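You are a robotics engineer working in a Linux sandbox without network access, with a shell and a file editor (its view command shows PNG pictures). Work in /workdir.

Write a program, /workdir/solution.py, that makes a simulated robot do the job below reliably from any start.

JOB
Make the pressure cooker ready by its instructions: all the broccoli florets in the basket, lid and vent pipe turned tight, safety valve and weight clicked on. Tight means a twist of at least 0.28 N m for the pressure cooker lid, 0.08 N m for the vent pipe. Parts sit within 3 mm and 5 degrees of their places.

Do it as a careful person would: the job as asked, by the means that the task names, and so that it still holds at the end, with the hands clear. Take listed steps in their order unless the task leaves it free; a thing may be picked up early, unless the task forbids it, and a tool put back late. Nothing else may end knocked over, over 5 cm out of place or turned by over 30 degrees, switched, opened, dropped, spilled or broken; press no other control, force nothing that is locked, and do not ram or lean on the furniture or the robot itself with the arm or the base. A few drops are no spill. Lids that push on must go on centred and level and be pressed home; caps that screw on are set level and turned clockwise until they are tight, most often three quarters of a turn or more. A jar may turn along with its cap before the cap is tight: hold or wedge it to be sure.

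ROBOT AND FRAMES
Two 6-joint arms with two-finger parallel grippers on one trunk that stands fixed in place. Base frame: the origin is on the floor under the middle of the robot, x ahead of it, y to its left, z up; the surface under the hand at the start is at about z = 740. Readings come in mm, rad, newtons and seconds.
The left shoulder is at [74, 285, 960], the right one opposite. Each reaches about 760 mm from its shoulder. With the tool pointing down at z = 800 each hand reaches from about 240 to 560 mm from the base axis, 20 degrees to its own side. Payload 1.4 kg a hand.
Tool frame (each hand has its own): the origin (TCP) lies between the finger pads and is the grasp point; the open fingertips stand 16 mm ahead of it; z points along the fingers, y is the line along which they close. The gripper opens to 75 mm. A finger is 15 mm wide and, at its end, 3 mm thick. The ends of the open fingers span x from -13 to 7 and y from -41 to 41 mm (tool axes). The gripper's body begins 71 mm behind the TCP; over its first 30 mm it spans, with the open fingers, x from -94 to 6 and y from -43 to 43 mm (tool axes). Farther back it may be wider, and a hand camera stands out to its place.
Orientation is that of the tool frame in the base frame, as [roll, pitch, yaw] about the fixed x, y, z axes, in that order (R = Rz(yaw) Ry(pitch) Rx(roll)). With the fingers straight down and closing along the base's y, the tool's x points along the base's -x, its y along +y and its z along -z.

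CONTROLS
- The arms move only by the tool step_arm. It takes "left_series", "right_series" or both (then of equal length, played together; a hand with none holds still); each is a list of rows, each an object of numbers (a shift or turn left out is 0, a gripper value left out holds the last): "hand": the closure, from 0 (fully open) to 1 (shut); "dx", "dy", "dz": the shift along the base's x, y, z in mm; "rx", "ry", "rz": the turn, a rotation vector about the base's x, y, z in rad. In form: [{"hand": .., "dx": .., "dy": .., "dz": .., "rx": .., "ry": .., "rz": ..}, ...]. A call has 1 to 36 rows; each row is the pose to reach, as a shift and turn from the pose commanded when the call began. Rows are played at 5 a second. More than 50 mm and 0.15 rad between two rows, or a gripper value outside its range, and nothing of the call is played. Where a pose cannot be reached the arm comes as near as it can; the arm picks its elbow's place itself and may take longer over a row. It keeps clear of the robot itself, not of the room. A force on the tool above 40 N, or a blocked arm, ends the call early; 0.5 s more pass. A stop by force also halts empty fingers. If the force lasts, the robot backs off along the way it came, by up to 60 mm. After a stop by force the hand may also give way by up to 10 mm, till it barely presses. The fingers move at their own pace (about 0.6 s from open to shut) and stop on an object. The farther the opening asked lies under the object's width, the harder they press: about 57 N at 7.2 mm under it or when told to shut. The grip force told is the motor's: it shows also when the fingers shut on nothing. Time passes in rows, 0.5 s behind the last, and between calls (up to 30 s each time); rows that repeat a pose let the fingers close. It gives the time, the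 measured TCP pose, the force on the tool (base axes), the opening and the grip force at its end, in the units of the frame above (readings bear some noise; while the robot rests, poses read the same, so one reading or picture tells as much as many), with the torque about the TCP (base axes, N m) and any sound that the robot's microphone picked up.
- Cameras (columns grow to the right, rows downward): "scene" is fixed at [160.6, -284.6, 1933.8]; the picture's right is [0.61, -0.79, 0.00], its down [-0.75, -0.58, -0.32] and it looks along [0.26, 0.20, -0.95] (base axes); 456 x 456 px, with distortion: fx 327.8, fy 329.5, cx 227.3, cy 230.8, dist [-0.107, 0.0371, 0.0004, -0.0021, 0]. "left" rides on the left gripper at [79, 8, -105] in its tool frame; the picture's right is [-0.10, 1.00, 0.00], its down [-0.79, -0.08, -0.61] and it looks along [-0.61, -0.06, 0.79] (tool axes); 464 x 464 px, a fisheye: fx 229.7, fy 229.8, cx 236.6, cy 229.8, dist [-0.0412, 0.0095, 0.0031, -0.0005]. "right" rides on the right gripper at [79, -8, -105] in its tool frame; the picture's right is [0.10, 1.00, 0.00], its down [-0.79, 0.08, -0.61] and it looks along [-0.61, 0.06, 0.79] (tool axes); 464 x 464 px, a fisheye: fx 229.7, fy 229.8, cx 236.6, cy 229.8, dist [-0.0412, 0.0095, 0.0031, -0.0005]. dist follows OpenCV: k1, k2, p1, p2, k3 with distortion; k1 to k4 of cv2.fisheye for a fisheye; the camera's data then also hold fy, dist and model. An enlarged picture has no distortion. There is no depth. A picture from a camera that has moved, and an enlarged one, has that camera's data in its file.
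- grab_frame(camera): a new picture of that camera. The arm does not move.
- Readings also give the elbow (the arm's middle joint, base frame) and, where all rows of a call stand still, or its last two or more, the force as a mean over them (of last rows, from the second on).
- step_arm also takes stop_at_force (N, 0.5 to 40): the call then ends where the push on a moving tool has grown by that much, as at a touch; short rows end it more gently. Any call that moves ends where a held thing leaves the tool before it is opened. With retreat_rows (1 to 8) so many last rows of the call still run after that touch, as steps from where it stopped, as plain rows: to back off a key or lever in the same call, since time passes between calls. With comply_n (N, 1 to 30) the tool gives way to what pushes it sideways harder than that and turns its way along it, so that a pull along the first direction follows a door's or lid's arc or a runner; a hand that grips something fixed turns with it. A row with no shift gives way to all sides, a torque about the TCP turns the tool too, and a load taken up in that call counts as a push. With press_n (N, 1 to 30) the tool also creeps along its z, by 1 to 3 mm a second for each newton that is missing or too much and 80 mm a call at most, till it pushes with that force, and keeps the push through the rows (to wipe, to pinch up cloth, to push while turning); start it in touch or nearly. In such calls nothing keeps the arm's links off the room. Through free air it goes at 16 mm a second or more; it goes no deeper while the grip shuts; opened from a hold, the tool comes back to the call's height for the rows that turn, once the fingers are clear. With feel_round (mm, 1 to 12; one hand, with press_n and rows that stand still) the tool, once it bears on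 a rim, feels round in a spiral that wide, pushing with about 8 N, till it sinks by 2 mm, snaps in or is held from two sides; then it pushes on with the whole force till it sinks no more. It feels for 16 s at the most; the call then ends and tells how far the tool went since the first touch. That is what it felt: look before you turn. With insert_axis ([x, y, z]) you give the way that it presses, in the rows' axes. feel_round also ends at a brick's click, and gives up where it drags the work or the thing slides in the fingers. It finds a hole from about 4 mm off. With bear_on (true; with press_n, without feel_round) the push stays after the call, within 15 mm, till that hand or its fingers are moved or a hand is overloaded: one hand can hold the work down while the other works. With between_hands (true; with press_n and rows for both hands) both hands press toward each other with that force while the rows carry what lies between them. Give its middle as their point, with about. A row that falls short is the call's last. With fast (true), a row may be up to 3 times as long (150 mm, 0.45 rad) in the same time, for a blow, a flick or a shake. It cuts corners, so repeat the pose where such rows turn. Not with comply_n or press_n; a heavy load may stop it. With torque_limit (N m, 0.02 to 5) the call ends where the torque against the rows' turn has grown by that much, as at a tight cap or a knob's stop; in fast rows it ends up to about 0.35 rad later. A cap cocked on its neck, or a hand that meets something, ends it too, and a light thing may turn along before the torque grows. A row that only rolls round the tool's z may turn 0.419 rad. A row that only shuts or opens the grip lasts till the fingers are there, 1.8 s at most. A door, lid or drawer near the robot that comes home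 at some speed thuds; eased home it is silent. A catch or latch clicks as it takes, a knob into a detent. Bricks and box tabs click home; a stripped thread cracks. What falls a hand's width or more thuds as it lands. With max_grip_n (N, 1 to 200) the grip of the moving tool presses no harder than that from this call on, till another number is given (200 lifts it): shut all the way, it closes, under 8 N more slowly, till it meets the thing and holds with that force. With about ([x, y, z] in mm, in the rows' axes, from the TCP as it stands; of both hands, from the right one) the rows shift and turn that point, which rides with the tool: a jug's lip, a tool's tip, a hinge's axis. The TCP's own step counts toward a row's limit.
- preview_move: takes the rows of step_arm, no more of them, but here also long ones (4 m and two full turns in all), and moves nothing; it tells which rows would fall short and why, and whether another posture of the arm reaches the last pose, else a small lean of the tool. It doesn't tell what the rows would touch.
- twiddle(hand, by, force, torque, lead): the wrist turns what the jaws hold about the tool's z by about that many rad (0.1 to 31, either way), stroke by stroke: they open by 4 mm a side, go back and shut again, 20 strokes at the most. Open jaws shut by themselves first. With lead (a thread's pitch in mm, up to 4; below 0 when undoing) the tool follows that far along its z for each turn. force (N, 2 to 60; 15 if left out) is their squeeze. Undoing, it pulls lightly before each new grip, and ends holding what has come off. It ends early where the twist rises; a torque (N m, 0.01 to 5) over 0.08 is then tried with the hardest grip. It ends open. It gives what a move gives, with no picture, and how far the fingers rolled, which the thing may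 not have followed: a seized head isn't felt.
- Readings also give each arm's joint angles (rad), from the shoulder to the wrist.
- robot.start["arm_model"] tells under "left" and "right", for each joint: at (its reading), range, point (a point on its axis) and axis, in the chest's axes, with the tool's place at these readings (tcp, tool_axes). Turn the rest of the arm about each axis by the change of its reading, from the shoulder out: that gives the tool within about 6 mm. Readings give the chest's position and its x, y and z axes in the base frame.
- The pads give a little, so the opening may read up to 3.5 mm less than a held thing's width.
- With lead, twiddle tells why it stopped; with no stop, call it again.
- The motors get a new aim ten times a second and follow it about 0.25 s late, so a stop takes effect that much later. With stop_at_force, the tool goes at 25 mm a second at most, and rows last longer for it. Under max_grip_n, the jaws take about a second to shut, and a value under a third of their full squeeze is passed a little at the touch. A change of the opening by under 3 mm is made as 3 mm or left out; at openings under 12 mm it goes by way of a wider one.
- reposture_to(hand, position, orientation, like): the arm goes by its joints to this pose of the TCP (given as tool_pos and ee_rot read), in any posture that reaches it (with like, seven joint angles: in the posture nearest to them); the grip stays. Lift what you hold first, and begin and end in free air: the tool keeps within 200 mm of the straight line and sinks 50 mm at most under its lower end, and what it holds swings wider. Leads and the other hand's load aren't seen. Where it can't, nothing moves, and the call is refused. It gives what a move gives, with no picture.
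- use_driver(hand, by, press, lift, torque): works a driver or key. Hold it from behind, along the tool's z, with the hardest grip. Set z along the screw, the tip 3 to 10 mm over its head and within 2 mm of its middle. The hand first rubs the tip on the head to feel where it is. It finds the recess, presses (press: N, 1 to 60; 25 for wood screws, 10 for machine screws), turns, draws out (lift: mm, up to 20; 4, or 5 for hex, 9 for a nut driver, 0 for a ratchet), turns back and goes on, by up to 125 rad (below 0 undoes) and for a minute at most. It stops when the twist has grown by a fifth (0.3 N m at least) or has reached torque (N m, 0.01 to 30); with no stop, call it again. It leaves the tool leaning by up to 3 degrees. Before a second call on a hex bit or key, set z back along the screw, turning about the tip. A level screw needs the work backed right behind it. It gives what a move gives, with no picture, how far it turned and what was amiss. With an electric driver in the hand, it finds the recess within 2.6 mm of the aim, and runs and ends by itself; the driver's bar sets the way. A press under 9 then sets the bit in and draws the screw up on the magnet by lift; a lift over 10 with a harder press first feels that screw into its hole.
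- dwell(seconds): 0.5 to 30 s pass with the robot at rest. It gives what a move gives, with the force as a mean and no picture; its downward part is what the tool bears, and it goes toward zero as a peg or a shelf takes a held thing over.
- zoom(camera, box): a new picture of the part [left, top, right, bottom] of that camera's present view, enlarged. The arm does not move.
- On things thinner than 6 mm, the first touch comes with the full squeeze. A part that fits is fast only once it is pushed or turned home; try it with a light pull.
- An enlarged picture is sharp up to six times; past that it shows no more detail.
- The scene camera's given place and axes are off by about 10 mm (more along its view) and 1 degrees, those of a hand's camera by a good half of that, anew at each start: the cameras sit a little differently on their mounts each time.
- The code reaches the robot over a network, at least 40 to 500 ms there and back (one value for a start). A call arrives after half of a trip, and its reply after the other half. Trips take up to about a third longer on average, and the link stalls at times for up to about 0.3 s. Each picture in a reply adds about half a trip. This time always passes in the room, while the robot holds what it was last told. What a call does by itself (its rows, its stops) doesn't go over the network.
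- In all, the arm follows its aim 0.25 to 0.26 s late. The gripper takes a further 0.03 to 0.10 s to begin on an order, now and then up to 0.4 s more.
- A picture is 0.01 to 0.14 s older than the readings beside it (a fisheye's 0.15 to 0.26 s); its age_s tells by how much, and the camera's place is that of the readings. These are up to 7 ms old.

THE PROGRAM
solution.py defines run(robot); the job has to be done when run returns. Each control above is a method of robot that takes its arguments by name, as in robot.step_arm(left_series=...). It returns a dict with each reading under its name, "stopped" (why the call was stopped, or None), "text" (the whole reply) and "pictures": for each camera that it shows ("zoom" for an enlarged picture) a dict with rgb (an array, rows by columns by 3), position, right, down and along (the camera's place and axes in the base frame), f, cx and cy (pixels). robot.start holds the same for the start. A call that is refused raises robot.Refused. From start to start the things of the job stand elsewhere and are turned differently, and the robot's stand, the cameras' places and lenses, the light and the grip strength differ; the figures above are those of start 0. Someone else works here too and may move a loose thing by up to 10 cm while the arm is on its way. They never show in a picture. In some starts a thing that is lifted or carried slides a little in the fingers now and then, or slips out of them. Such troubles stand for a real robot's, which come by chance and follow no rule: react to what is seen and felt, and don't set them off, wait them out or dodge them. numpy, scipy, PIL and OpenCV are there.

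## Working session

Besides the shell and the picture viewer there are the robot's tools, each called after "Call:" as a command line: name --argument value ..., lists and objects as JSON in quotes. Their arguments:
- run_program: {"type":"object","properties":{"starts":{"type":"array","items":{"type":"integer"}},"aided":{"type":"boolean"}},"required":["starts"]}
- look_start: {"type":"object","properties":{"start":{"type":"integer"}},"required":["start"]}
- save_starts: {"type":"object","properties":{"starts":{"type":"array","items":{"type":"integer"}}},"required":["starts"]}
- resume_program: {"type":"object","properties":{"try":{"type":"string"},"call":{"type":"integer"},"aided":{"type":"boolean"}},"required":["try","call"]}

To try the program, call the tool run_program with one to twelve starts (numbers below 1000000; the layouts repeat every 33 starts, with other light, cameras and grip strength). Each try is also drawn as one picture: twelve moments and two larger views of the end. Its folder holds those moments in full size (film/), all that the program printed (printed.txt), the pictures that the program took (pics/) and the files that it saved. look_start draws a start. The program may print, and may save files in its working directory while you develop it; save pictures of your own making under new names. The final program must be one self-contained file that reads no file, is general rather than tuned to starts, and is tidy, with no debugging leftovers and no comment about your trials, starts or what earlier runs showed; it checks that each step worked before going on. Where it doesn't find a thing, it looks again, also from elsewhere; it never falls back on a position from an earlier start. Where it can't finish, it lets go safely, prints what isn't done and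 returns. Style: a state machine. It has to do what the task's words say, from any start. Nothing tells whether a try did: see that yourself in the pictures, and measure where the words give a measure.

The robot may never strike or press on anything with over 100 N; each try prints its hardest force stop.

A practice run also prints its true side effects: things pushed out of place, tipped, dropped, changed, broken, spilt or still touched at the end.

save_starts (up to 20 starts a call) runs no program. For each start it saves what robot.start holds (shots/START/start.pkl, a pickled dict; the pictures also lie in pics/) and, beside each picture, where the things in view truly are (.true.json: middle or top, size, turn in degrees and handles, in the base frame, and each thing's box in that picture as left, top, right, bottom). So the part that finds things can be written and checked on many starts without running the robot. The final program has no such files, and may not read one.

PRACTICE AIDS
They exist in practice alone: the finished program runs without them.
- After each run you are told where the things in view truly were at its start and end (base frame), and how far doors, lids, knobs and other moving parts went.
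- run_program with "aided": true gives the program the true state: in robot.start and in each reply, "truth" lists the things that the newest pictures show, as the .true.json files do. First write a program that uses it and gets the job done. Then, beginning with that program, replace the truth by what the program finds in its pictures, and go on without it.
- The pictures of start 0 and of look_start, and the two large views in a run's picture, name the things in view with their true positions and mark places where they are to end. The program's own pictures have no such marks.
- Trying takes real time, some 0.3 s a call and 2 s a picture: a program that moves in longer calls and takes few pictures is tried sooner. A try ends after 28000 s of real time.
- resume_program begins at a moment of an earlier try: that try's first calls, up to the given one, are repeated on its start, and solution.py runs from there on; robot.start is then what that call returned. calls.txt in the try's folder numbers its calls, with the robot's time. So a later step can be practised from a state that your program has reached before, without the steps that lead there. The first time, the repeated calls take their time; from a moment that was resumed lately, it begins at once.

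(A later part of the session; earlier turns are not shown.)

```bash
cd /workdir && cat dev/src/50_arm.py dev/src/55_calib.py dev/src/57_search.py
```

```text
# ---------------------------------------------------------------- moving one arm

class Arm:
    """One arm with its hand camera. Moves are closed on the readings, which takes out the arm's sag."""

    def __init__(self, robot, side, readings):
        self.robot, self.side, self.readings = robot, side, readings
        foot = np.add(robot.start["arm_model"][side]["point"][0], robot.start["chest position"])
        self.reach = Reach([foot[0], foot[1], robot.start["chest position"][2]])
        self.lens = robot.start["pictures"][side]
        self.mount = inverse(self.reading) @ self.camera_as_told(self.lens)
        self.errors = np.zeros(14)
        self.table_tint = np.zeros(3)
        self.held, self.hold, self.lifted = None, None, False
        self.stopped, self.clicks, self.failures = None, 0, []

    @property
    def reading(self):
        angles = self.readings[self.side + "_ee_rot"]
        return pose(self.readings[self.side + "_tool_pos"], Rotation.from_euler("xyz", angles).as_matrix())

    @property
    def tool(self):
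        return self.actual(self.reading)

    def hinges(self, reading):
        """The axes of the first eight errors: the foot's two tilts and the six joints' offsets."""
        return [(self.reach.foot, axis) for axis in np.eye(3)[:2]] + self.reach.joints(reading)

    def actual(self, reading):
        """Where the tool is when it is read there. Errors 8 to 10 shift the foot, the last three turn the camera."""
        tool = reading
        for (point, axis), error in zip(self.hinges(reading)[::-1], self.errors[7::-1]):
            tool = turned(tool, turn(error * axis), point)
        return shifted(tool, self.errors[8:11])

    def camera(self, tool):
        return tool @ pose(np.zeros(3), turn(self.errors[11:])) @ self.mount

    def as_read(self, tool):
        reading = tool
        for _ in range(3):
            reading = reading @ inverse(self.actual(reading)) @ tool
        return reading

    @property
    def opening(self):
        return self.readings[self.side + "_opening"]

    @property
    def force(self):
        return np.array(self.readings[self.side + "_wrist_force"], float)

    @staticmethod
    def camera_as_told(picture):
        axes = np.array([picture["right"], picture["down"], picture["along"]], float).T
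        return pose(picture["position"], Rotation.from_matrix(axes).as_matrix())

    def call(self, control, **arguments):
        try:
            reply = getattr(self.robot, control)(**arguments)
        except self.robot.Refused as refusal:
            raise Trouble("%s was refused: %s" % (control, refusal))
        self.readings.update({key: value for key, value in reply.items() if key.startswith(("left_", "right_"))})
        self.stopped = reply.get("stopped")
        self.clicks += len(re.findall("heard:.*(?:snap|click)", reply.get("text", "")))
        return reply

    def view(self, box=None):
        if box is None:
            picture = self.call("grab_frame", camera=self.side)["pictures"][self.side]
        else:
            picture = self.call("zoom", camera=self.side, box=[float(edge) for edge in box])["pictures"]["zoom"]
        return View(picture, self)

    def close_view(self, place, radius):
        """An enlarged picture of a ball of that radius."""
        whole = View(self.lens, self)
        half = np.clip(whole.focal[0] * radius / norm(place - whole.eye), whole.size / 12, whole.size / 3)
        middle = np.clip(whole.project(place), half, whole.size - half)
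        return self.view(np.r_[middle - half, middle + half])

    def finger_view(self):
        return self.close_view(apply(self.tool, [0, 0, 5]), 60)

    def calibrate_camera(self, views):
        """Place the camera on the hand by the fingers' outline, which stays sharp in a blend of pictures."""
        view = views[0]
        view.rgb = np.mean([one.rgb for one in views], 0)
        view.clear = np.pad(np.ones((view.size - 6,) * 2, np.uint8), 3)
        fingers = finger_edges(np.mean([one.opening for one in views]))
        shifts = [(*across, along) for across in circle(8, 0, 4)[:, :2] for along in range(-32, 33, 16)]
        fits = [fit(view, lambda eye: fingers, shifted(view.tool, view.camera[:3, :3] @ shift),
                    leeway(14, 14, 0.008, 0.008), search=10) for shift in shifts]
        found = max(fits, key=lambda one: one.score)
        if found.score > 0.5:
            self.mount = inverse(found.frame) @ view.camera
        return found.score > 0.5

    def play(self, path, opening=None, rest=1, **options):
        """Run through the poses, five a second. True if nothing stopped the arm."""
        path = [self.as_read(step) for step in path]
        path += path[-1:] * rest
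        for first in range(0, len(path), 36):
            start, rows = self.reading, []
            for step in path[first:first + 36]:
                change = np.r_[step[:3, 3] - start[:3, 3], turn_vector(step[:3, :3] @ start[:3, :3].T)]
                rows.append(dict(zip(("dx", "dy", "dz", "rx", "ry", "rz"), map(float, change))))
                if opening is not None:
                    rows[-1]["hand"] = float(np.clip(1 - opening / FULL_OPENING, 0, 1))
            self.call("step_arm", **{self.side + "_series": rows}, **options)
            if self.stopped:
                return False
        return True

    def paced(self, way, speed):
        """Poses along a way, a fifth of a second apart, with a soft start and stop, and slower at full stretch."""
        way = [blend(a, b, share) for a, b in zip(way, way[1:]) for share in np.arange(4) / 4] + way[-1:]
        _, radius, height, pitch, _, _ = self.reach.posture(np.array([self.as_read(step) for step in way]))
        bends = np.abs(np.diff(self.reach.fold(radius, height, pitch)[3]))
        steps = [gap(a, b) for a, b in zip(way, way[1:])]
        time = np.r_[0, np.cumsum([max(length / speed, 150 * bend / speed, angle / min(0.5, speed / 100))
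                                   for (length, angle), bend in zip(steps, bends)])]
        count = int(np.ceil(5 * time[-1])) + 1
        weights = np.minimum(np.minimum(np.arange(count), np.arange(count)[::-1]) + 1, 2)
        places = np.interp(np.cumsum(weights) / weights.sum() * time[-1], time, np.arange(len(way)))
        return [blend(way[int(at)], way[min(int(at) + 1, len(way) - 1)], at % 1) for at in places]

    def line(self, goal, speed=80.0, **options):
        return self.play(self.paced([self.tool, goal], speed), **options)

    def follow(self, way, speed, opening=None):
        if not self.play(self.paced(way, speed), opening):
            raise Trouble("the %s arm was stopped: %s" % (self.side, self.stopped))

    def steer(self, goal, speed):
        self.follow([self.tool, goal], speed)

    def settle(self, goal, speed=60.0, within=0.8, tries=3):
        """Go straight to the goal and trim until the readings agree with it, but not against something in the way."""
        for _ in range(tries):
            self.steer(goal, speed)
            length, angle = gap(self.tool, goal)
            if length < within and angle < rad(0.8) or self.force @ unit(self.tool[:3, 3] - goal[:3, 3]) > 8:
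                break

    def lower(self, goal):
        """Sink to the goal, or until the load meets something."""
        borne = self.force[2]
        for _ in range(3):
            if not self.line(goal, 10.0, stop_at_force=12) or self.force[2] > borne + 3 or self.tool[2, 3] < goal[2, 3] + 0.7:
                break

    def twist(self, point, angle, step, **options):
        """Turn clockwise about an upright axis through the point, that much a row. Gives the angle that was made."""
        start, before = self.tool, self.reach.posture(self.tool)
        angles = np.r_[0, 0, np.arange(step, angle + step / 2, step)]
        for first in range(0, len(angles), 35):
            if not self.play([shifted(turned(start, turn(-one * UP), point), (self.tool[2, 3] - start[2, 3]) * UP)
                              for one in angles[first:first + 35]], **options):
                break
        change = before - self.reach.posture(self.tool)
        return change[0] + change[5]

    def set_opening(self, opening, **options):
        self.play([self.tool], opening, rest=2, **options)

    def shut(self, squeeze):
        """Close the fingers with that force, until they come no further."""
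        for _ in range(4):
            before = self.opening
            self.set_opening(0.0, max_grip_n=squeeze)
            if self.readings[self.side + "_gripper_force"] > 0.6 * min(squeeze, 40) or before - self.opening < 0.5:
                break

    def sweep(self, start, goal):
        """A way that swings about the arm's foot, so that it stays within reach."""
        a, b = self.reach.posture(start), self.reach.posture(goal)
        length, angle = gap(start, goal)
        count = int(max(length / 25, max(angle, abs(b[5] - a[5])) / 0.15)) + 2
        way = []
        for share in np.linspace(0, 1, count):
            step = self.reach.tool(a + share * (b - a))
            step[2, 3] = start[2, 3] + share * (goal[2, 3] - start[2, 3])
            way.append(step)
        return way

    def drawn_in(self, tool):
        """The pose, moved toward the arm's foot as far as it needs to be within reach."""
        inward = -toward(self.reach.bearing(tool[:3, 3]))
        for distance in range(0, 90, 6):
            if self.slack(shifted(tool, distance * inward)) > 0:
                return shifted(tool, distance * inward)
        return tool

    def slack(self, tools):
        """How far the poses are inside the arm's limits, which hold for the roll as it is read."""
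        return self.reach.slack(tools @ turned(np.eye(4), turn(-self.errors[7] * UP), np.array([-HAND_CRANK, 0, 0])))

    def slack_as_read(self, tools):
        """The same with all of the arm's errors, for poses at the very end of its reach."""
        return np.array([self.reach.slack(self.as_read(tool)) for tool in tools])

    def clearance(self, room, tools, balls):
        """For each pose, how far the forearm and the balls that ride with the tool are from the room."""
        return np.minimum(room.clearance(carried(tools, balls), balls[:, 3:]),
                          room.clearance(self.reach.forearm(tools), FOREARM_BALLS))

    def route(self, goal, room, balls):
        """The lowest way up, across and down that keeps the balls clear of the room."""
        start, best = self.tool, None
        ends = self.clearance(room, np.array([start, goal]), balls)
        for height in np.arange(min(start[2, 3], goal[2, 3]), max(TABLE + 330, start[2, 3] + 1), 15.0):
            tops = [self.drawn_in(raised(end, height - end[2, 3])) if height > end[2, 3] else end
                    for end in (start, goal)]
            across = np.array(self.sweep(*tops))
            needed = np.minimum(np.min([np.minimum(least, 18) - 2 + 0.3 * np.linalg.norm(across[:, :3, 3] - end[:3, 3], axis=1)
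                                        for least, end in zip(ends, (start, goal))], 0), 18)
            shafts = np.array([[blend(end, top, share) for share in (0.2, 0.4, 0.7)]
                               for end, top in zip((start, goal), tops)])
            merit = (min(np.min(self.clearance(room, across, balls) - needed), 0)
                     + min(np.min(self.clearance(room, shafts, balls).T - np.minimum(ends, 8) + 2), 0)
                     + 2 * min(self.slack(across).min() + 5, 0))
            if best is None or merit > best[0]:
                best = (merit, [start, *across, goal])
            if merit >= 0:
                break
        return best[1]

    def shape(self, opening=None):
        """The balls that fill the hand and what it holds."""
        balls = hand_shape(max(self.opening, opening or 0.0))
        if self.held is None:
            return balls
        load = self.held.balls()
        load[:, :3] = apply(self.hold, load[:, :3])
        return np.vstack([balls, load])

    def travel(self, goal, room, opening=None):
        self.follow(self.route(goal, room, self.shape(opening)), 170.0 if self.held is None else 120.0, opening)
        if gap(self.tool, goal)[0] > 4:
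            self.settle(goal, within=3.0)


# ---------------------------------------------------------------- calibrating the arms on what they see

ERROR_SPREAD = np.r_[rad([0.4, 0.5, 0.7, 0.7, 1.3, 2.0, 2.0, 4.0]), 4.0, 4.0, 4.0, rad([0.4, 0.4, 0.4])]


class Calibration:
    """Finds both arms' errors from sightings of things that stand upright on the table and have not moved."""

    def __init__(self, arms):
        self.arms, self.sightings, self.marks = list(arms), [], {}

    def add(self, view, frame, thing, level):
        """The thing was seen at this frame; its foot is known to be at that level."""
        local = inverse(view.camera) @ frame
        point = apply(frame, thing.pivot * UP)
        self.marks.setdefault(thing.mark, point[:2].copy())
        self.sightings.append((view.arm, view.reading, apply(local, thing.pivot * UP), local[:3, 2], thing.mark,
                               level + thing.pivot, not thing.small))

    def solve(self, rounds=2):
        marks = list(self.marks)
        size = 28 + 2 * len(marks)
        for _ in range(rounds):
            prior = np.r_[np.tile(ERROR_SPREAD, 2), np.full(2 * len(marks), 1000.0)] ** -2
            normal = np.diag(prior)
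            pull = -prior * np.r_[self.arms[0].errors, self.arms[1].errors, np.zeros(2 * len(marks))]
            for arm, reading, local_point, local_axis, mark, height, wide in self.sightings:
                tool = arm.actual(reading)
                camera = arm.camera(tool)
                point, axis = apply(camera, local_point), camera[:3, :3] @ local_axis
                hinges = arm.hinges(reading) + [(tool[:3, 3], one) for one in tool[:3, :3].T]
                origins, axes = (np.array(part) for part in zip(*hinges))
                turns = np.vstack([np.cross(axes, point - origins).T, np.cross(axes, UP).T[:2]])
                slope = np.zeros((5, size))
                first = 14 * self.arms.index(arm)
                slope[:, first:first + 14] = np.hstack([turns[:, :8], np.eye(5)[:, :3], turns[:, 8:]])
                first = 28 + 2 * marks.index(mark)
                slope[:2, first:first + 2] = -np.eye(2)
                sight, distance = unit(point - camera[:3, 3]), norm(point - camera[:3, 3])
                along = np.outer(sight, sight)
                weight = np.eye(5) / (0.01 + distance / 30000 if wide else 0.05)
                weight[:3, :3] = (np.eye(3) - along) / (0.5 + (distance / 280) ** 2) + along / (1 + (distance / 150) ** 2)
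                miss = weight @ np.r_[self.marks[mark] - point[:2], height - point[2], -axis[:2]]
                slope = weight @ slope
                trust = 1 / (1 + miss @ miss / 30)
                normal += trust * slope.T @ slope
                pull += trust * slope.T @ miss
            change = np.linalg.solve(normal, pull)
            for index, arm in enumerate(self.arms):
                arm.errors = arm.errors + change[14 * index:14 * index + 14]
            for index, mark in enumerate(marks):
                self.marks[mark] = self.marks[mark] + change[28 + 2 * index:30 + 2 * index]


# ---------------------------------------------------------------- searching the table

CELL = 3.0
GRID = np.stack(np.meshgrid(np.arange(130, 1000, CELL), np.arange(-750, 870, CELL), indexing="ij"), -1)


def plan_view(view, height):
    """The picture laid onto a level plane, and where it shows that plane well."""
    points = np.dstack([GRID, np.full(GRID.shape[:2], height)])
    pixels = view.project(points)
    steep = np.linalg.norm(points - view.eye, axis=-1) < 2.6 * (view.eye[2] - height)
    return view.sample(view.sharp, pixels), view.shows(pixels) & steep


def tints(logs):
    """Red over green, green over blue, and green, as logarithms."""
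    return logs @ np.array([[1, 0, 0], [-1, 1, 1], [0, -1, 0]], np.float32)


def table_tint(views):
    """The commonest colour on the table's level before the robot."""
    samples = []
    for view in views:
        image, shown = plan_view(view, TABLE)
        samples.append(tints(image[shown & (np.abs(GRID - [520, 60]) < [200, 450]).all(2)]))
    samples = np.vstack(samples)
    tint = np.median(samples, 0)
    for _ in range(3):
        tint = np.median(samples[np.linalg.norm(samples[:, :2] - tint[:2], axis=1) < 0.2], 0)
    return tint


def circle_places(view, radius, height, count=4):
    """Where the picture shows circles of about that radius at about that height."""
    image, shown = plan_view(view, height)
    slope = cv2.Sobel(image, cv2.CV_32F, 0, 1) + 1j * cv2.Sobel(image, cv2.CV_32F, 1, 0)
    slope = (slope * slope).sum(2) / ((np.abs(slope) ** 2).sum(2) + 1.0) * shown
    steps = np.arange(-int(1.2 * radius / CELL), int(1.2 * radius / CELL) + 1) * CELL
    offsets, votes = steps[:, None] + 1j * steps, 0
    for scale in (0.93, 1.0, 1.07):
        band = np.exp(-0.5 * ((np.abs(offsets) - scale * radius) / 3) ** 2)
        kernel = band / band.sum() * np.exp(2j * np.angle(offsets))
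        votes = np.maximum(votes, sum(cv2.filter2D(part(slope), -1, part(kernel), borderType=cv2.BORDER_CONSTANT)
                                      for part in (np.real, np.imag)))
    tops = (votes == ndimage.maximum_filter(votes, 15)) & (votes > 0.2)
    return GRID[tops][np.argsort(-votes[tops])[:count]]


def coloured_right(view, frame, bands):
    """Whether circles round the thing's middle are as warm in colour, beside the table's, as they should be."""
    for radius, height, least, most in bands:
        pixels = view.project(apply(frame, circle(radius, height)))
        warmth = (tints(view.sample(view.sharp, pixels)) - view.arm.table_tint)[view.shows(pixels), :2].sum(1)
        if len(warmth) and np.mean((warmth > least) & (warmth < most)) < 0.5:
            return False
    return True


def best_cluster(votes, width):
    """Of (place, merit, ...) tuples, those around the place that has most merit near it."""
    def near(vote):
        return [other for other in votes if flat_distance(vote[0], other[0]) < width]
    return max((near(vote) for vote in votes), key=lambda group: sum(one[1] for one in group), default=[])


def round_sightings(thing, views, others=()):
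    """Fits of a big round thing, clear of the others, that agree with each other, as (place, merit, view, fit)."""
    votes = []
    for view in views:
        for x, y in circle_places(view, thing.radius - 2, thing.level + thing.pivot):
            if any(flat_distance((x, y), other.place) < 0.6 * (thing.radius + other.radius) for other in others):
                continue
            found = fit(view, thing.edges, pose([x, y, thing.level]), leeway(18, 18, 0.05), 12, thing.pivot)
            if found.seen > 0.45 and found.score > 0.48 and coloured_right(view, found.frame, thing.bands):
                merit = (found.score - 0.35) * np.exp(-0.5 * ((found.place[2] - thing.level) / 30) ** 2)
                votes.append((found.place, merit, view, found))
    return best_cluster(votes, 55)


def hidden_by(view, things, margin=4.0):
    """The picture's pixels that those things cover."""
    return view.covered([thing.hull(margin) for thing in things if thing.frame is not None])


def blobs(view, thing, height, hidden=False):
    """Patches of the thing's colour and size, as (place at that height, pixels)."""
    blur = 0.8 if view.fisheye is not None else 2.0
    mask = thing.coloured(tints(view.logs(blur)) - view.arm.table_tint) & (view.clear > 0) & ~np.asarray(hidden)
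    count, labels = cv2.connectedComponents(cv2.morphologyEx(mask.astype(np.uint8), cv2.MORPH_CLOSE, np.ones((3, 3))))
    found = []
    for label in 1 + np.flatnonzero(np.bincount(labels.ravel(), minlength=count)[1:] >= 12):
        pixels = np.argwhere(labels == label)[:, ::-1].astype(float)
        middle = pixels.mean(0)
        ray, right, down = view.rays(middle + [[0, 0], [1, 0], [0, 1]])
        place = view.on_level(middle, height)
        area = len(pixels) * norm(np.cross(right - ray, down - ray)) * norm(place - view.eye) ** 2
        narrow, wide = np.linalg.eigvalsh(np.cov(pixels.T) + np.eye(2) / 12)
        compact = wide < 12 * narrow and len(pixels) > 7 * np.sqrt(narrow * wide)
        if ray[2] < -0.15 and compact and thing.area[0] < area < thing.area[1]:
            found.append((place, pixels))
    return found


def small_sightings(thing, views, covers, chart):
    """Places on the table where a small thing seems to be, the likeliest first."""
    votes = []
    for view in views:
        for place, _ in blobs(view, thing, TABLE + 3 + thing.pivot, hidden_by(view, covers)):
            if chart.on_table(place, -8) and norm(place - view.eye) < 750:
                votes.append((place, (350 / max(norm(place - view.eye), 250)) ** 2))
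    places = []
    while votes:
        group = best_cluster(votes, 22)
        places.append(np.average([vote[0] for vote in group], 0, [vote[1] for vote in group]))
        votes = [vote for vote in votes if flat_distance(vote[0], places[-1]) > 35]
    return places


def distance_map(mask):
    """The distance from the marked cells in mm, negative inside them."""
    if not mask.any():
        return np.full(mask.shape, 1000.0)
    return CELL * (ndimage.distance_transform_edt(~mask) - ndimage.distance_transform_edt(mask))


def look_up(chart, points):
    cells = np.round((np.asarray(points)[..., :2] - GRID[0, 0]) / CELL).astype(int)
    return chart[np.clip(cells[..., 0], 0, chart.shape[0] - 1), np.clip(cells[..., 1], 0, chart.shape[1] - 1)]


def opened(mask, cells):
    return cv2.morphologyEx(mask.astype(np.uint8), cv2.MORPH_OPEN, np.ones((cells, cells))) > 0


class Chart:
    """The table without the job's parts: its edges, the prep board, other low things and the instruction card."""

    def __init__(self, views, things, drying_place):
        layers = []
        for view in views:
            image, shown = plan_view(view, TABLE + 3)
            pixels = np.clip(np.round(view.project(np.dstack([GRID, np.full(shown.shape, TABLE + 3)]))), 0, view.size - 1)
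            shown &= ~hidden_by(view, things, 6)[pixels[..., 1].astype(int), pixels[..., 0].astype(int)]
            layers.append(np.ma.array(tints(image) - view.arm.table_tint, mask=np.dstack([~shown] * 3)))
        red, green, light = np.moveaxis(np.ma.median(np.ma.stack(layers), 0).filled(0.0), 2, 0)
        grey, yellow = red + green < -0.2, green - red + 0.25 * light > 0.21
        wood = ~grey & ~yellow
        x, y = GRID[:, 0, 0], GRID[0, :, 1]
        share = ndimage.uniform_filter1d(wood[:, (y > -300) & (y < 500)].mean(1), 3)
        self.front = x[np.flatnonzero((share < 0.35) & (x < 420)).max(initial=0)] + CELL
        share = ndimage.uniform_filter1d(wood[(x > self.front + 5) & (x < self.front + 330)].mean(0), 3)
        self.right = y[np.flatnonzero((share < 0.2) & (y < -380)).max(initial=0)] + CELL
        self.left = y[np.flatnonzero((share < 0.2) & (y > 480)).min(initial=len(y) - 1)] - CELL
        self.inside = np.min([GRID[..., 0] - self.front, GRID[..., 1] - self.right, self.left - GRID[..., 1]], 0)

        board = np.zeros(wood.shape, np.uint8)
        cream = opened((red < -0.14) & (light > 0.5) & (self.inside > 0) & (GRID[..., 0] < self.front + 280), 3)
        count, labels = cv2.connectedComponents(cv2.dilate(cream.astype(np.uint8), np.ones((9, 9))))
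        if count > 1:
            cells = np.argwhere(cream & (labels == np.argmax(np.bincount(labels[cream]))))[:, ::-1]
            cv2.fillConvexPoly(board, np.round(cv2.boxPoints(cv2.minAreaRect(cells))).astype(np.int32), 1)
        self.board = distance_map(board > 0)
        other = (self.inside > 6) & (self.board > 7)
        self.card = distance_map(opened(grey & other & (GRID[..., 0] > self.front + 280), 15))
        _, labels = cv2.connectedComponents(opened(yellow & other & (red > -0.25), 4).astype(np.uint8))
        low = (labels > 0) & (np.bincount(labels.ravel())[labels] * CELL ** 2 > 800)
        self.low = distance_map(low | (np.linalg.norm(GRID - drying_place[:2], axis=2) < 100))

    def on_table(self, place, margin):
        return look_up(self.inside, place) > margin and look_up(self.card, place) > margin

    def level(self, place):
        return TABLE + 8.0 if look_up(self.board, place) < 0 else TABLE


NO_POSTS = np.zeros((0, 5))
BODY_FRONT, BODY_TOP, BODY_BERTH = 147.0, 905.0, 29.0


class Room:
    """All that a hand and its load have to keep clear of."""

    def __init__(self, chart, posts):
        self.chart, self.posts = chart, np.vstack([NO_POSTS, *posts])

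    def clearance(self, centres, sizes):
        """For each bunch of balls, with their radii and allowances, the least distance from the room."""
        height, (radii, allowances) = centres[..., 2], sizes.T

        def apart(beside, above):
            return np.hypot(np.maximum(beside, 0), np.maximum(above, 0)) + np.minimum(np.maximum(beside, above), 0)

        body = apart(centres[..., 0] - BODY_FRONT, height - BODY_TOP) - np.maximum(BODY_BERTH - radii, 0)
        least = np.minimum(height - TABLE + allowances, body)
        for x, y, inner, outer, top in self.posts:
            close = np.hypot(centres[..., 0, 0] - x, centres[..., 0, 1] - y) < outer + 320
            out = np.hypot(centres[close, :, 0] - x, centres[close, :, 1] - y)
            distance = apart(np.maximum(out - outer, inner - out), height[close] - top)
            least[close] = np.minimum(least[close], distance + allowances)
        if self.chart is not None:
            least = np.minimum(least, centres[..., 1] - self.chart.right)
            for layer, top in ((self.chart.board, 8), (self.chart.low, 12), (self.chart.card, 275)):
                least = np.minimum(least, apart(look_up(layer, centres), height - TABLE - top) + allowances)
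        return np.min(least - radii, -1)
```

```bash
cd /workdir && cat dev/src/60_plan.py dev/src/70_bench.py
```

```text
# ---------------------------------------------------------------- planning grips, stopovers and the pot's way

HOVER, NEAR = 60.0, 24.0
OVERREACH = -7.0
STOPOVER = 7.0
CROWDED = 135.0
Move = collections.namedtuple("Move", "arm tool spot cost")


def effort(arm, tools, room, opening):
    """What speaks against each pose of the tool; infinite where it is out of reach or would hit something."""
    slack = np.min([arm.slack(tools), arm.slack(backed(tools, NEAR)) + 4, arm.slack(raised(tools, NEAR)) + 4], 0)
    cost, within = np.full(slack.shape, np.inf), slack > 4
    tools, balls = tools[within], hand_shape(opening)
    clearance = np.minimum(arm.clearance(room, tools, balls), arm.clearance(room, backed(tools, 40), balls))
    strain = (np.maximum(24 - slack[within], 0) / 5 + np.maximum(14 - clearance, 0) / 2
              + 4 * np.arccos(np.clip(-tools[:, 2, 2], -1, 1)) + 0.6 * np.abs(arm.reach.posture(tools)[5]))
    for failed in arm.failures:
        strain += 8 * ((np.linalg.norm(tools[:, :3, 3] - failed[:3, 3], axis=1) < 30)
                       & (np.einsum("nij,ij->n", tools[:, :3, :3], failed[:3, :3]) > 2.9))
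    cost[within] = np.where(clearance > 1, strain, np.inf)
    return cost


def blindness(tools, room, depth):
    """What speaks against each pose where something stands between the camera and a point that far ahead."""
    shares = np.array([0.2, 0.3, 0.4, 0.5, 0.65, 0.8])
    balls = np.array([(79 * share, 0, depth - (105 + depth + NEAR) * share, 5, 0) for share in shares])
    clearance = room.clearance(carried(tools, balls), balls[:, 3:])
    return np.where(clearance < -5, np.inf, 9.0 * (clearance < 0))


def margins(points, chart, posts):
    """How far the points are from everything that stands on the table, and from its edges."""
    least = np.min([look_up(layer, points) for layer in (chart.inside, chart.card, chart.low)], 0)
    for x, y, _, outer, _ in posts:
        least = np.minimum(least, np.hypot(points[..., 0] - x, points[..., 1] - y) - outer)
    return least


def free_spots(thing, room, feet, keep_off):
    """Frames in which the thing could be set down, on the table or on the board, and what speaks against each."""
    points = GRID[::3, ::3].reshape(-1, 2)
    board = look_up(room.chart.board, points)
    margin = margins(points, room.chart, np.vstack([room.posts, keep_off])) - thing.radius
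    margin = np.minimum(margin, np.where(board > 0, board - thing.radius, 1.5 * (-board - min(thing.radius, 22))))
    distance = np.min([np.linalg.norm(points - foot[:2], axis=1) for foot in feet], 0)
    spots, taken = [], np.zeros(len(points), bool)
    for index in np.argsort(distance / 20 - np.minimum(margin, 45)):
        if margin[index] > 8 and distance[index] < 640 and not taken[index]:
            taken |= np.linalg.norm(points - points[index], axis=1) < 40
            spots.append((pose([*points[index], room.chart.level(points[index])]), max(35 - margin[index], 0) / 6))
    return spots


def plan_move(thing, arms, room, goal=None, keep_off=None):
    """The first move of the easiest way to bring the thing to one of the goal's frames in the first arm's hand,
    or None if there is no way.

    With keep_off, posts that mark ground to be cleared, the thing is to be set down somewhere else.
    """
    grips, drawbacks, unfitness = (np.array(part) for part in zip(*thing.grips()))

    def rate(arm, frames):
        """For each frame and grip, the effort in the best stance and the tool's pose in it."""
        stances = [thing.stances(frame) for frame in frames]
        tools = np.concatenate(stances)[:, None] @ grips
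        costs = effort(arm, tools, room, thing.opening)
        if thing.small:
            costs[costs < np.inf] += blindness(tools[costs < np.inf], room, 8)
        costs = np.split(costs, np.cumsum([len(some) for some in stances])[:-1])
        return np.array([cost.min(0) for cost in costs]), tools[costs[0].argmin(0), np.arange(len(grips))]

    finish = drawbacks + unfitness
    if goal is not None:
        finish += effort(arms[0], goal[:, None] @ grips, room, thing.release).min(0)
    here = [rate(arm, [thing.frame]) for arm in arms]
    total = here[0][0][0] + finish
    best = Move(arms[0], here[0][1][total.argmin()], None, total.min() if keep_off is None else np.inf)
    spots = free_spots(thing, room, [arm.reach.foot for arm in arms], NO_POSTS if keep_off is None else keep_off)
    if spots and best.cost > finish.min() + STOPOVER + 3:
        frames, levels, against = zip(*[(frame, spot[2, 3], cost) for spot, cost in spots for frame in thing.rests(spot)])
        there = [rate(arm, frames)[0] + np.array(against)[:, None] for arm in arms]
        onward = np.min(there[0] + finish, 1)
        for costs in there * 2 if keep_off is None else []:
            leaving = np.min(costs + onward[:, None], 0) + drawbacks + STOPOVER
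            onward = np.minimum(onward, np.min(costs + leaving, 1))
        for arm, (cost, tools), costs in zip(arms, here, there):
            total = cost + drawbacks + costs + onward[:, None] + STOPOVER
            if total.min() < best.cost:
                spot, index = np.unravel_index(total.argmin(), total.shape)
                best = Move(arm, tools[index], (frames[spot], levels[spot]), total.min())
    return best if best.cost < np.inf else None


def taking_effort(arm, thing, frame, room):
    grips = np.array([one for one, _, _ in thing.grips()])
    return effort(arm, thing.stances(frame)[:, None] @ grips, room, thing.opening).min()


def plan_pull(lid, arm, room):
    """Where to grip a lid that is too far off to be lifted, and the shift that brings it nearer; or None."""
    bearing = arm.reach.bearing(lid.place)
    shifts = np.array([-length * toward(bearing + rad(angle)) for length in range(30, 161, 13) for angle in range(-40, 41, 10)])
    ways = lid.place + np.linspace(0, 1, 6)[:, None, None] * shifts
    spare = np.minimum(margins(ways, room.chart, room.posts), look_up(room.chart.board, ways)) - lid.radius
    spare = np.min(spare + np.maximum(12 - spare[0], 0), 0)
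    taking = [min(taking_effort(arm, Lid(), shifted(lid.frame, shift + 15 * toward(bearing)), room), 60 + shift @ toward(bearing) / 8)
              for shift in shifts]
    grips, drawbacks, _ = (np.array(part) for part in zip(*lid.grips()))
    tools, balls = lid.plumb @ grips, hand_shape(lid.opening)
    slack = arm.slack(tools)
    slack[slack > -40] = arm.slack_as_read(tools[slack > -40])
    drawbacks += np.where(slack < OVERREACH, np.inf, np.maximum(20 - slack, 0) / 2 + 6 * np.abs(arm.reach.posture(tools)[4]))
    chosen = np.argsort(drawbacks + np.maximum(15 - arm.clearance(room, tools, balls), 0) / 3)[:30]
    pulls = np.tile(tools[chosen], (3, len(shifts), 1, 1, 1))
    pulls[..., :3, 3] += np.array([0, 0.5, 1])[:, None, None, None] * shifts[:, None]
    clearance = arm.clearance(room, pulls, balls).min(0)
    cost = ((taking + np.linalg.norm(shifts, axis=1) / 40 + np.maximum(25 - spare, 0) / 4)[:, None]
            + np.maximum(15 - clearance, 0) / 3 + drawbacks[chosen])
    cost[(spare[:, None] < 5) | (clearance < -1)] = np.inf
    shift, index = np.unravel_index(cost.argmin(), cost.shape)
    print("   pull", type(lid).__name__, cost.min(), slack[chosen][index], clearance[shift, index], shifts[shift], np.degrees(arm.reach.posture(tools[chosen[index]])[3:]), grips[chosen[index]][:3, 3])
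    return (tools[chosen[index]], shifts[shift]) if cost.min() < np.inf else None


def plan_way(pot, foot, chart, loose):
    """Points along which to slide the pot to where the arm works best, and the loose things that are in the way."""
    ground = np.min([chart.inside + 16, chart.board, chart.low, chart.card - 45], 0) - 80
    points = GRID[::2, ::2].reshape(-1, 2)
    distance = np.linalg.norm(points - foot[:2], axis=1)
    ends = points[(look_up(ground, points) > 8) & (distance > 290) & (distance < 410)]
    if not len(ends):
        raise Trouble("there is no room for the pot within reach")
    shares = np.linspace(0, 1, 21)[:, None]
    across = unit(ends - pot.place[:2])[:, ::-1] * [1, -1]
    bows = np.arange(-120, 121, 15)
    ways = (pot.place[:2] + shares * (ends - pot.place[:2])[:, None, None]
            + bows[:, None, None] * np.sin(np.pi * shares) * across[:, None, None])
    room = look_up(ground, ways)
    room = np.min(room + np.maximum(22 - room[..., :1], 0) * np.maximum(1 - 4 * shares[:, 0], 0), 2)
    distance = np.linalg.norm(ends - foot[:2], axis=1)[:, None]
    cost = (np.maximum(22 - room, 0) ** 2 / 25 + np.abs(bows) / 60 + np.linalg.norm(ends - pot.place[:2], axis=1)[:, None] / 80
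            + np.maximum(np.abs(distance - 335) - 20, 0) ** 2 / 110)
    gaps = []
    for thing in loose:
        apart = np.linalg.norm(ways - thing.middle[:2], axis=3)
        passing = np.min(apart - np.minimum(80 + thing.radius + 14, apart[..., :1] - 2 + 40 * shares[:, 0]), 2)
        gaps.append(np.minimum(passing, apart[..., -1] - (CROWDED + thing.radius if thing.small else 0)))
        shifting = 40 if flat_distance(thing.place, pot.place) < CROWDED else 12 if thing.radius > 90 else 6
        cost += np.where(gaps[-1] < 0, shifting, np.maximum(15 - gaps[-1], 0) / 8)
    best = np.unravel_index(cost.argmin(), cost.shape)
    return ways[best], [thing for thing, spare in zip(loose, gaps) if spare[best] < 0]


# ---------------------------------------------------------------- finding, taking and setting down

# Azimuth (degrees), radius, height, pitch and roll (degrees) of the postures from which the table is searched.
LOOKOUTS = {"left": [(-35, 300, 250, 8, 0), (-20, 330, 220, 3, 60), (-12, 320, 240, 28, 0), (22, 310, 240, 20, 0),
                     (18, 330, 220, 3, -65)],
            "right": [(40, 300, 250, 8, 0), (15, 330, 220, 3, -60), (18, 320, 240, 28, 0), (-4, 300, 240, 12, 0),
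                      (5, 330, 220, 3, 60)]}


class Bench:
    """The two arms and what they know of the table."""

    def __init__(self, robot):
        readings = dict(robot.start)
        self.left, self.right = self.arms = [Arm(robot, side, readings) for side in ("left", "right")]
        self.calibration, self.chart, self.wanted = Calibration(self.arms), None, None
        self.pot, self.lid, self.basket, self.trivet, self.ring = self.big = [Pot(), Lid(), Basket(), Trivet(), Ring()]
        self.pipe, self.valve, self.weight, self.florets = Pipe(), Valve(), Weight(), [Floret() for _ in range(3)]
        self.things = self.big + [self.pipe, self.valve, self.weight] + self.florets
        self.ring.level = TABLE + 15

    def room(self, *without):
        if self.chart is None:
            return Room(None, [[(520, 50, SOLID, 400, TABLE + 120)]])
        held = [arm.held for arm in self.arms]
        return Room(self.chart, [thing.obstacles() for thing in self.things
                                 if thing.frame is not None and thing not in without and thing not in held])

    def park(self, arm):
        """Draw the arm up and swing it out to its own side, as far as the wall allows."""
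        azimuths = [45] if arm is self.left else [-5] if self.chart is None else [-45, -35, -25, -15, -5]
        tools = np.array([arm.reach.tool([rad(azimuth), 250, 220, 0.1, 0, 0]) for azimuth in azimuths])
        tool = tools[np.argmax(np.minimum(arm.clearance(self.room(), tools, hand_shape(FULL_OPENING)), 50))]
        if gap(arm.tool, tool)[0] > 30:
            arm.travel(tool, self.room())

    def use(self, arm):
        self.park(self.right if arm is self.left else self.left)

    def look_about(self, arm, swing=0.0):
        """Go from lookout to lookout and give a picture at each."""
        self.use(arm)
        for azimuth, radius, height, pitch, roll in LOOKOUTS[arm.side]:
            posture = [rad(azimuth + swing), radius, height, rad(pitch), 0, rad(roll)]
            arm.travel(arm.reach.tool(posture), self.room(), FULL_OPENING)
            yield arm.view()

    def survey(self, swing):
        """Calibrate both hands, chart the table and find the things on it."""
        views = []
        for arm in self.arms:
            own, fingers = zip(*[(view, arm.finger_view()) for view in self.look_about(arm, swing)])
            if not arm.calibrate_camera(fingers):
                raise Trouble("the %s camera does not make out its fingers" % arm.side)
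            for view in own:
                view.aim()
            arm.table_tint = table_tint(own)
            views += own
        self.calibration = Calibration(self.arms)
        for thing in self.big:
            sightings = round_sightings(thing, views)
            if not sightings:
                raise Trouble("the %s is not to be seen" % thing.name)
            for _, _, view, found in sightings:
                self.calibration.add(view, found.frame, thing, thing.level)
        self.calibration.solve(4)
        for view in views:
            view.aim()
        for thing in self.big:
            thing.frame = thing.find_turn(views, pose([*self.calibration.marks[thing.mark], thing.level]))
            thing.fitted = True
        self.chart = Chart(views, self.big[:4], self.ring.place)
        for thing in self.things[len(self.big):]:
            self.pick_out(thing, views)

    def pick_out(self, thing, views):
        """Find roughly where a thing stands on the table. True if these pictures show it."""
        if thing.small:
            covers = [self.pot, self.lid, self.basket] + [self.ring] * (thing is self.weight)
            claimed = [other.place for other in self.things
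                       if other is not thing and other.name == thing.name and other.frame is not None]
            places = [place for place in small_sightings(thing, views, covers, self.chart)
                      if all(flat_distance(place, other) > 30 for other in claimed)]
            levels = [self.chart.level(place) for place in places]
            if not places and self.lid.frame is not None:
                levels = [self.lid.place[2] + 25]
                places = [place for view in views for place, _ in blobs(view, thing, levels[0] + thing.pivot)
                          if 28 < flat_distance(place, self.lid.place) < 85 and norm(place - view.eye) < 350]
            if not places:
                return False
            thing.level = levels[0]
            frame = pose([*places[0][:2], thing.level])
        else:
            others = [other for other in self.big[1:] if other.name != thing.name and other.frame is not None
                      and flat_distance(other.place, self.pot.place) > self.pot.radius]
            sightings = round_sightings(thing, views, others)
            if not sightings:
                return False
            _, _, view, found = max(sightings, key=lambda one: one[1])
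            frame = thing.find_turn([view], found.frame)
        thing.frame, thing.mark, thing.fitted = frame, object(), not thing.small
        return True

    def search(self, arm, thing):
        """Look for a thing that is not where it was: from here, from higher up, then from all the lookouts."""
        if self.pick_out(thing, [arm.view()]):
            return
        arm.travel(arm.drawn_in(raised(arm.tool, max(TABLE + 230 - arm.tool[2, 3], 0))), self.room(), FULL_OPENING)
        if self.pick_out(thing, [arm.view()]):
            return
        for swing in (0, 8):
            for other in sorted(self.arms, key=lambda one: one is not arm):
                if self.pick_out(thing, list(self.look_about(other, swing))):
                    return
        raise Trouble("the %s is nowhere to be seen" % thing.name)

    def sight(self, arm, thing, spread):
        """Measure a thing at rest that is thought to be within that spread of its frame. True if it is there."""
        view = arm.close_view(thing.middle, thing.top / 2 + 12 + 1.5 * spread) if thing.small else arm.view()
        frame = thing.measure(view, spread)
        if frame is None:
            return False
        if flat_distance(frame[:3, 3], thing.place) > 20:
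            thing.mark = object()
        if thing.bands and tilt_of(frame) < rad(4) and abs(frame[2, 3] - thing.level) < 10:
            local = inverse(view.camera) @ frame
            self.calibration.add(view, frame, thing, thing.level)
            self.calibration.solve(1)
            view.aim()
            frame = view.camera @ local
        thing.frame, thing.fitted = frame, True
        return True

    def inspect(self, thing):
        """Get a close look at a thing of which only the place is known."""
        for _ in range(4):
            if thing.frame is None:
                self.search(self.left, thing)
            if thing.fitted:
                return
            tools = pose(thing.middle) @ np.array([grip(np.zeros(3), depth, lean, yaw) for depth in (80, 125)
                                                   for lean in (0, 20, 40) for yaw in range(0, 360, 20)])
            blind = np.concatenate([np.minimum(blindness(some, self.room(thing), depth), 25) + depth / 30
                                    for some, depth in zip(np.split(tools, 2), (80, 125))])
            costs = np.array([effort(arm, tools, self.room(), FULL_OPENING) + blind for arm in self.arms])
            side, index = np.unravel_index(costs.argmin(), costs.shape)
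            if costs.min() == np.inf:
                raise Trouble("the %s is out of reach" % thing.name)
            arm = self.arms[side]
            self.use(arm)
            arm.travel(tools[index], self.room(), FULL_OPENING)
            if not self.sight(arm, thing, 22):
                arm.failures.append(tools[index])
                self.search(arm, thing)
        if not thing.fitted:
            raise Trouble("the %s cannot be made out" % thing.name)

    def grasp(self, arm, thing, tool):
        """Steer the fingers to that pose on the thing and shut them. False if it turned out to be elsewhere."""
        self.use(arm)
        arm.travel(arm.drawn_in(backed(tool, HOVER)), self.room(), thing.opening)
        for back, spread in ((NEAR, 15), (0, 6)):
            before = thing.frame
            if not self.sight(arm, thing, spread):
                arm.failures.append(tool)
                arm.line(arm.drawn_in(raised(arm.tool, 50)))
                self.search(arm, thing)
                return False
            moved = thing.motion_since(before) @ tool
            length, angle = gap(moved, tool)
            if length > 1.2 * spread or angle > rad(15) or arm.slack_as_read([moved])[0] < OVERREACH - 3:
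                arm.line(arm.drawn_in(raised(arm.tool, back)))
                return False
            tool = moved
            lift = thing.small * max(thing.bottom + 2.2 - apply(tool, fingertips(thing.opening))[:, 2].min(), 0)
            arm.settle(backed(raised(tool, lift), back), thing.speed)
        there = gap(arm.tool, raised(tool, lift))[0] < 7
        if there:
            arm.shut(thing.squeeze)
            thing.mark = object()
        if not there or not thing.width[0] < arm.opening < thing.width[1]:
            arm.failures.append(tool)
            self.let_go(arm, thing.opening)
            raise Trouble("the fingers missed the " + thing.name)
        arm.held, arm.hold, arm.lifted = thing, inverse(raised(tool, lift)) @ thing.frame, False
        return True

    def take(self, arm, thing, tool):
        if not self.grasp(arm, thing, tool):
            return False
        arm.lifted = True
        arm.steer(arm.drawn_in(raised(arm.tool, 30)), 50.0)
        self.check_hold(arm)
        return True

    def check_hold(self, arm, view=None):
        """See that the thing is still in the hand, and how it sits there."""
        thing = arm.held
        thing.frame = arm.tool @ arm.hold
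        if arm.opening < thing.width[0]:
            raise Trouble("the %s slipped out of the fingers" % thing.name)
        if thing.edges:
            view = view or (arm.close_view(thing.middle, thing.top / 2 + 16) if thing.small else arm.view())
            pinch, across = apply(arm.tool, 8 * UP), arm.tool[:3, 1]
            fits = [fit(view, thing.edges, turned(thing.frame, turn(share * thing.swinging * across), pinch),
                        leeway_in_hand(arm.tool, 3, thing.swinging), 6, thing.pivot) for share in (0, -1.3, 1.3, -3.3, 3.3)]
            found = max(fits, key=lambda one: one.score - 0.2 * gap(one.frame, thing.frame)[1])
            if found.score > thing.least_score:
                thing.frame, arm.hold = found.frame, inverse(arm.tool) @ found.frame

    def easiest(self, arm, frames):
        """Of the frames that the held thing might get, the one that suits the arm best."""
        cost = effort(arm, frames @ inverse(arm.hold), self.room(), arm.held.release)
        return frames[np.argmin(np.where(cost < np.inf, cost, 1000 - arm.slack(frames @ inverse(arm.hold))))]

    def let_go(self, arm, opening, rise=45.0):
        if arm.held:
            arm.held.frame, arm.held = arm.tool @ arm.hold, None
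        arm.set_opening(opening, max_grip_n=200)
        arm.line(arm.drawn_in(raised(arm.tool, rise)), 60.0)

    def set_down(self, arm, frame, level):
        thing = arm.held
        frame = self.easiest(arm, spun(frame, [0, np.pi] if is_lying(frame) else thing.symmetry))
        arm.travel(arm.drawn_in(raised(frame, 25) @ inverse(arm.hold)), self.room())
        self.check_hold(arm)
        arm.settle(raised(frame, 10) @ inverse(arm.hold), 50.0)
        arm.steer(raised(frame, -1) @ inverse(arm.hold), 20.0)
        self.let_go(arm, thing.release)
        thing.frame, thing.level = frame, level

    def put_aside(self, arm):
        """Set down what the hand holds, on a free spot near by."""
        thing, room = arm.held, self.room()
        thing.frame = arm.tool @ arm.hold
        choices = [(effort(arm, thing.stances(frame) @ inverse(arm.hold), room, thing.release).min() + against
                    + flat_distance(spot[:3, 3], thing.place) / 50, frame, spot[2, 3])
                   for spot, against in free_spots(thing, room, [arm.reach.foot], NO_POSTS) for frame in thing.rests(spot)]
        cost, frame, level = min(choices, key=lambda choice: choice[0], default=(np.inf, None, None))
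        if cost == np.inf:
            raise Trouble("there is nowhere to set the %s down" % thing.name)
        self.set_down(arm, frame, level)

    def free_hand(self, arm):
        """After trouble: set down what is still held, or note where it was lost, and back off."""
        thing = arm.held
        if thing is not None and arm.lifted:
            arm.shut(thing.squeeze)
            if arm.opening > thing.width[0]:
                arm.line(arm.drawn_in(raised(arm.tool, 25)), 40.0)
                return self.put_aside(arm)
            frame, arm.held = arm.tool @ arm.hold, None
            thing.level = self.chart.level(frame[:3, 3])
            thing.frame, thing.fitted = shifted(levelled(frame), (thing.level - frame[2, 3]) * UP), False
        if arm.held or arm.clearance(self.room(), arm.tool[None], arm.shape())[0] < 20:
            self.let_go(arm, min(arm.opening + 12, FULL_OPENING))

    def look_at_far_lid(self):
        """See from nearer by where the lid lies and how it is turned."""
        arm, lid = self.left, self.lid
        self.use(arm)
        for _ in range(3):
            arm.travel(arm.reach.tool([arm.reach.bearing(lid.place), 440, 200, rad(12), 0, 0]), self.room(), FULL_OPENING)
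            view = arm.close_view(lid.middle, 135)
            frame = lid.measure(view, 20)
            if frame is not None:
                lid.frame = lid.find_turn([view], frame)
                print("   far lid", lid.place, np.degrees(heading(lid.frame[:, 0])))
                return
            self.search(arm, lid)
        raise Trouble("the lid cannot be made out")

    def pull_lid_nearer(self):
        arm = self.left
        self.look_at_far_lid()
        for lid in (FarLid(), FarthestLid()):
            lid.frame = self.lid.frame
            pull = plan_pull(lid, arm, self.room(self.lid))
            if pull:
                break
        else:
            raise Trouble("the lid is out of reach")
        tool, shift = pull
        try:
            if self.grasp(arm, lid, tool):
                arm.line(shifted(arm.tool, shift), 16.0)
                lid.frame, arm.held = arm.tool @ arm.hold, None
                arm.set_opening(lid.release, max_grip_n=200)
                arm.steer(backed(arm.tool, NEAR), 40.0)
                arm.steer(arm.drawn_in(raised(arm.tool, 70)), 60.0)
                if not self.sight(arm, lid, 20):
                    self.search(arm, lid)
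        finally:
            self.lid.frame, self.lid.mark = lid.frame, object()

    def fetch(self, thing, goal=None, keep_off=None):
        """Get a thing into the left hand with a grip that suits the goal, or else just off the ground to keep off."""
        self.wanted = thing
        for _ in range(10):
            self.inspect(thing)
            move = plan_move(thing, self.arms, self.room(thing), goal, keep_off)
            if move is None and thing is self.lid:
                self.pull_lid_nearer()
            elif move is None:
                raise Trouble("there is no way to take the " + thing.name)
            elif self.take(move.arm, thing, move.tool):
                if move.spot:
                    self.set_down(move.arm, *move.spot)
                if not move.spot or keep_off is not None:
                    return
        raise Trouble("the %s could not be got hold of" % thing.name)
```

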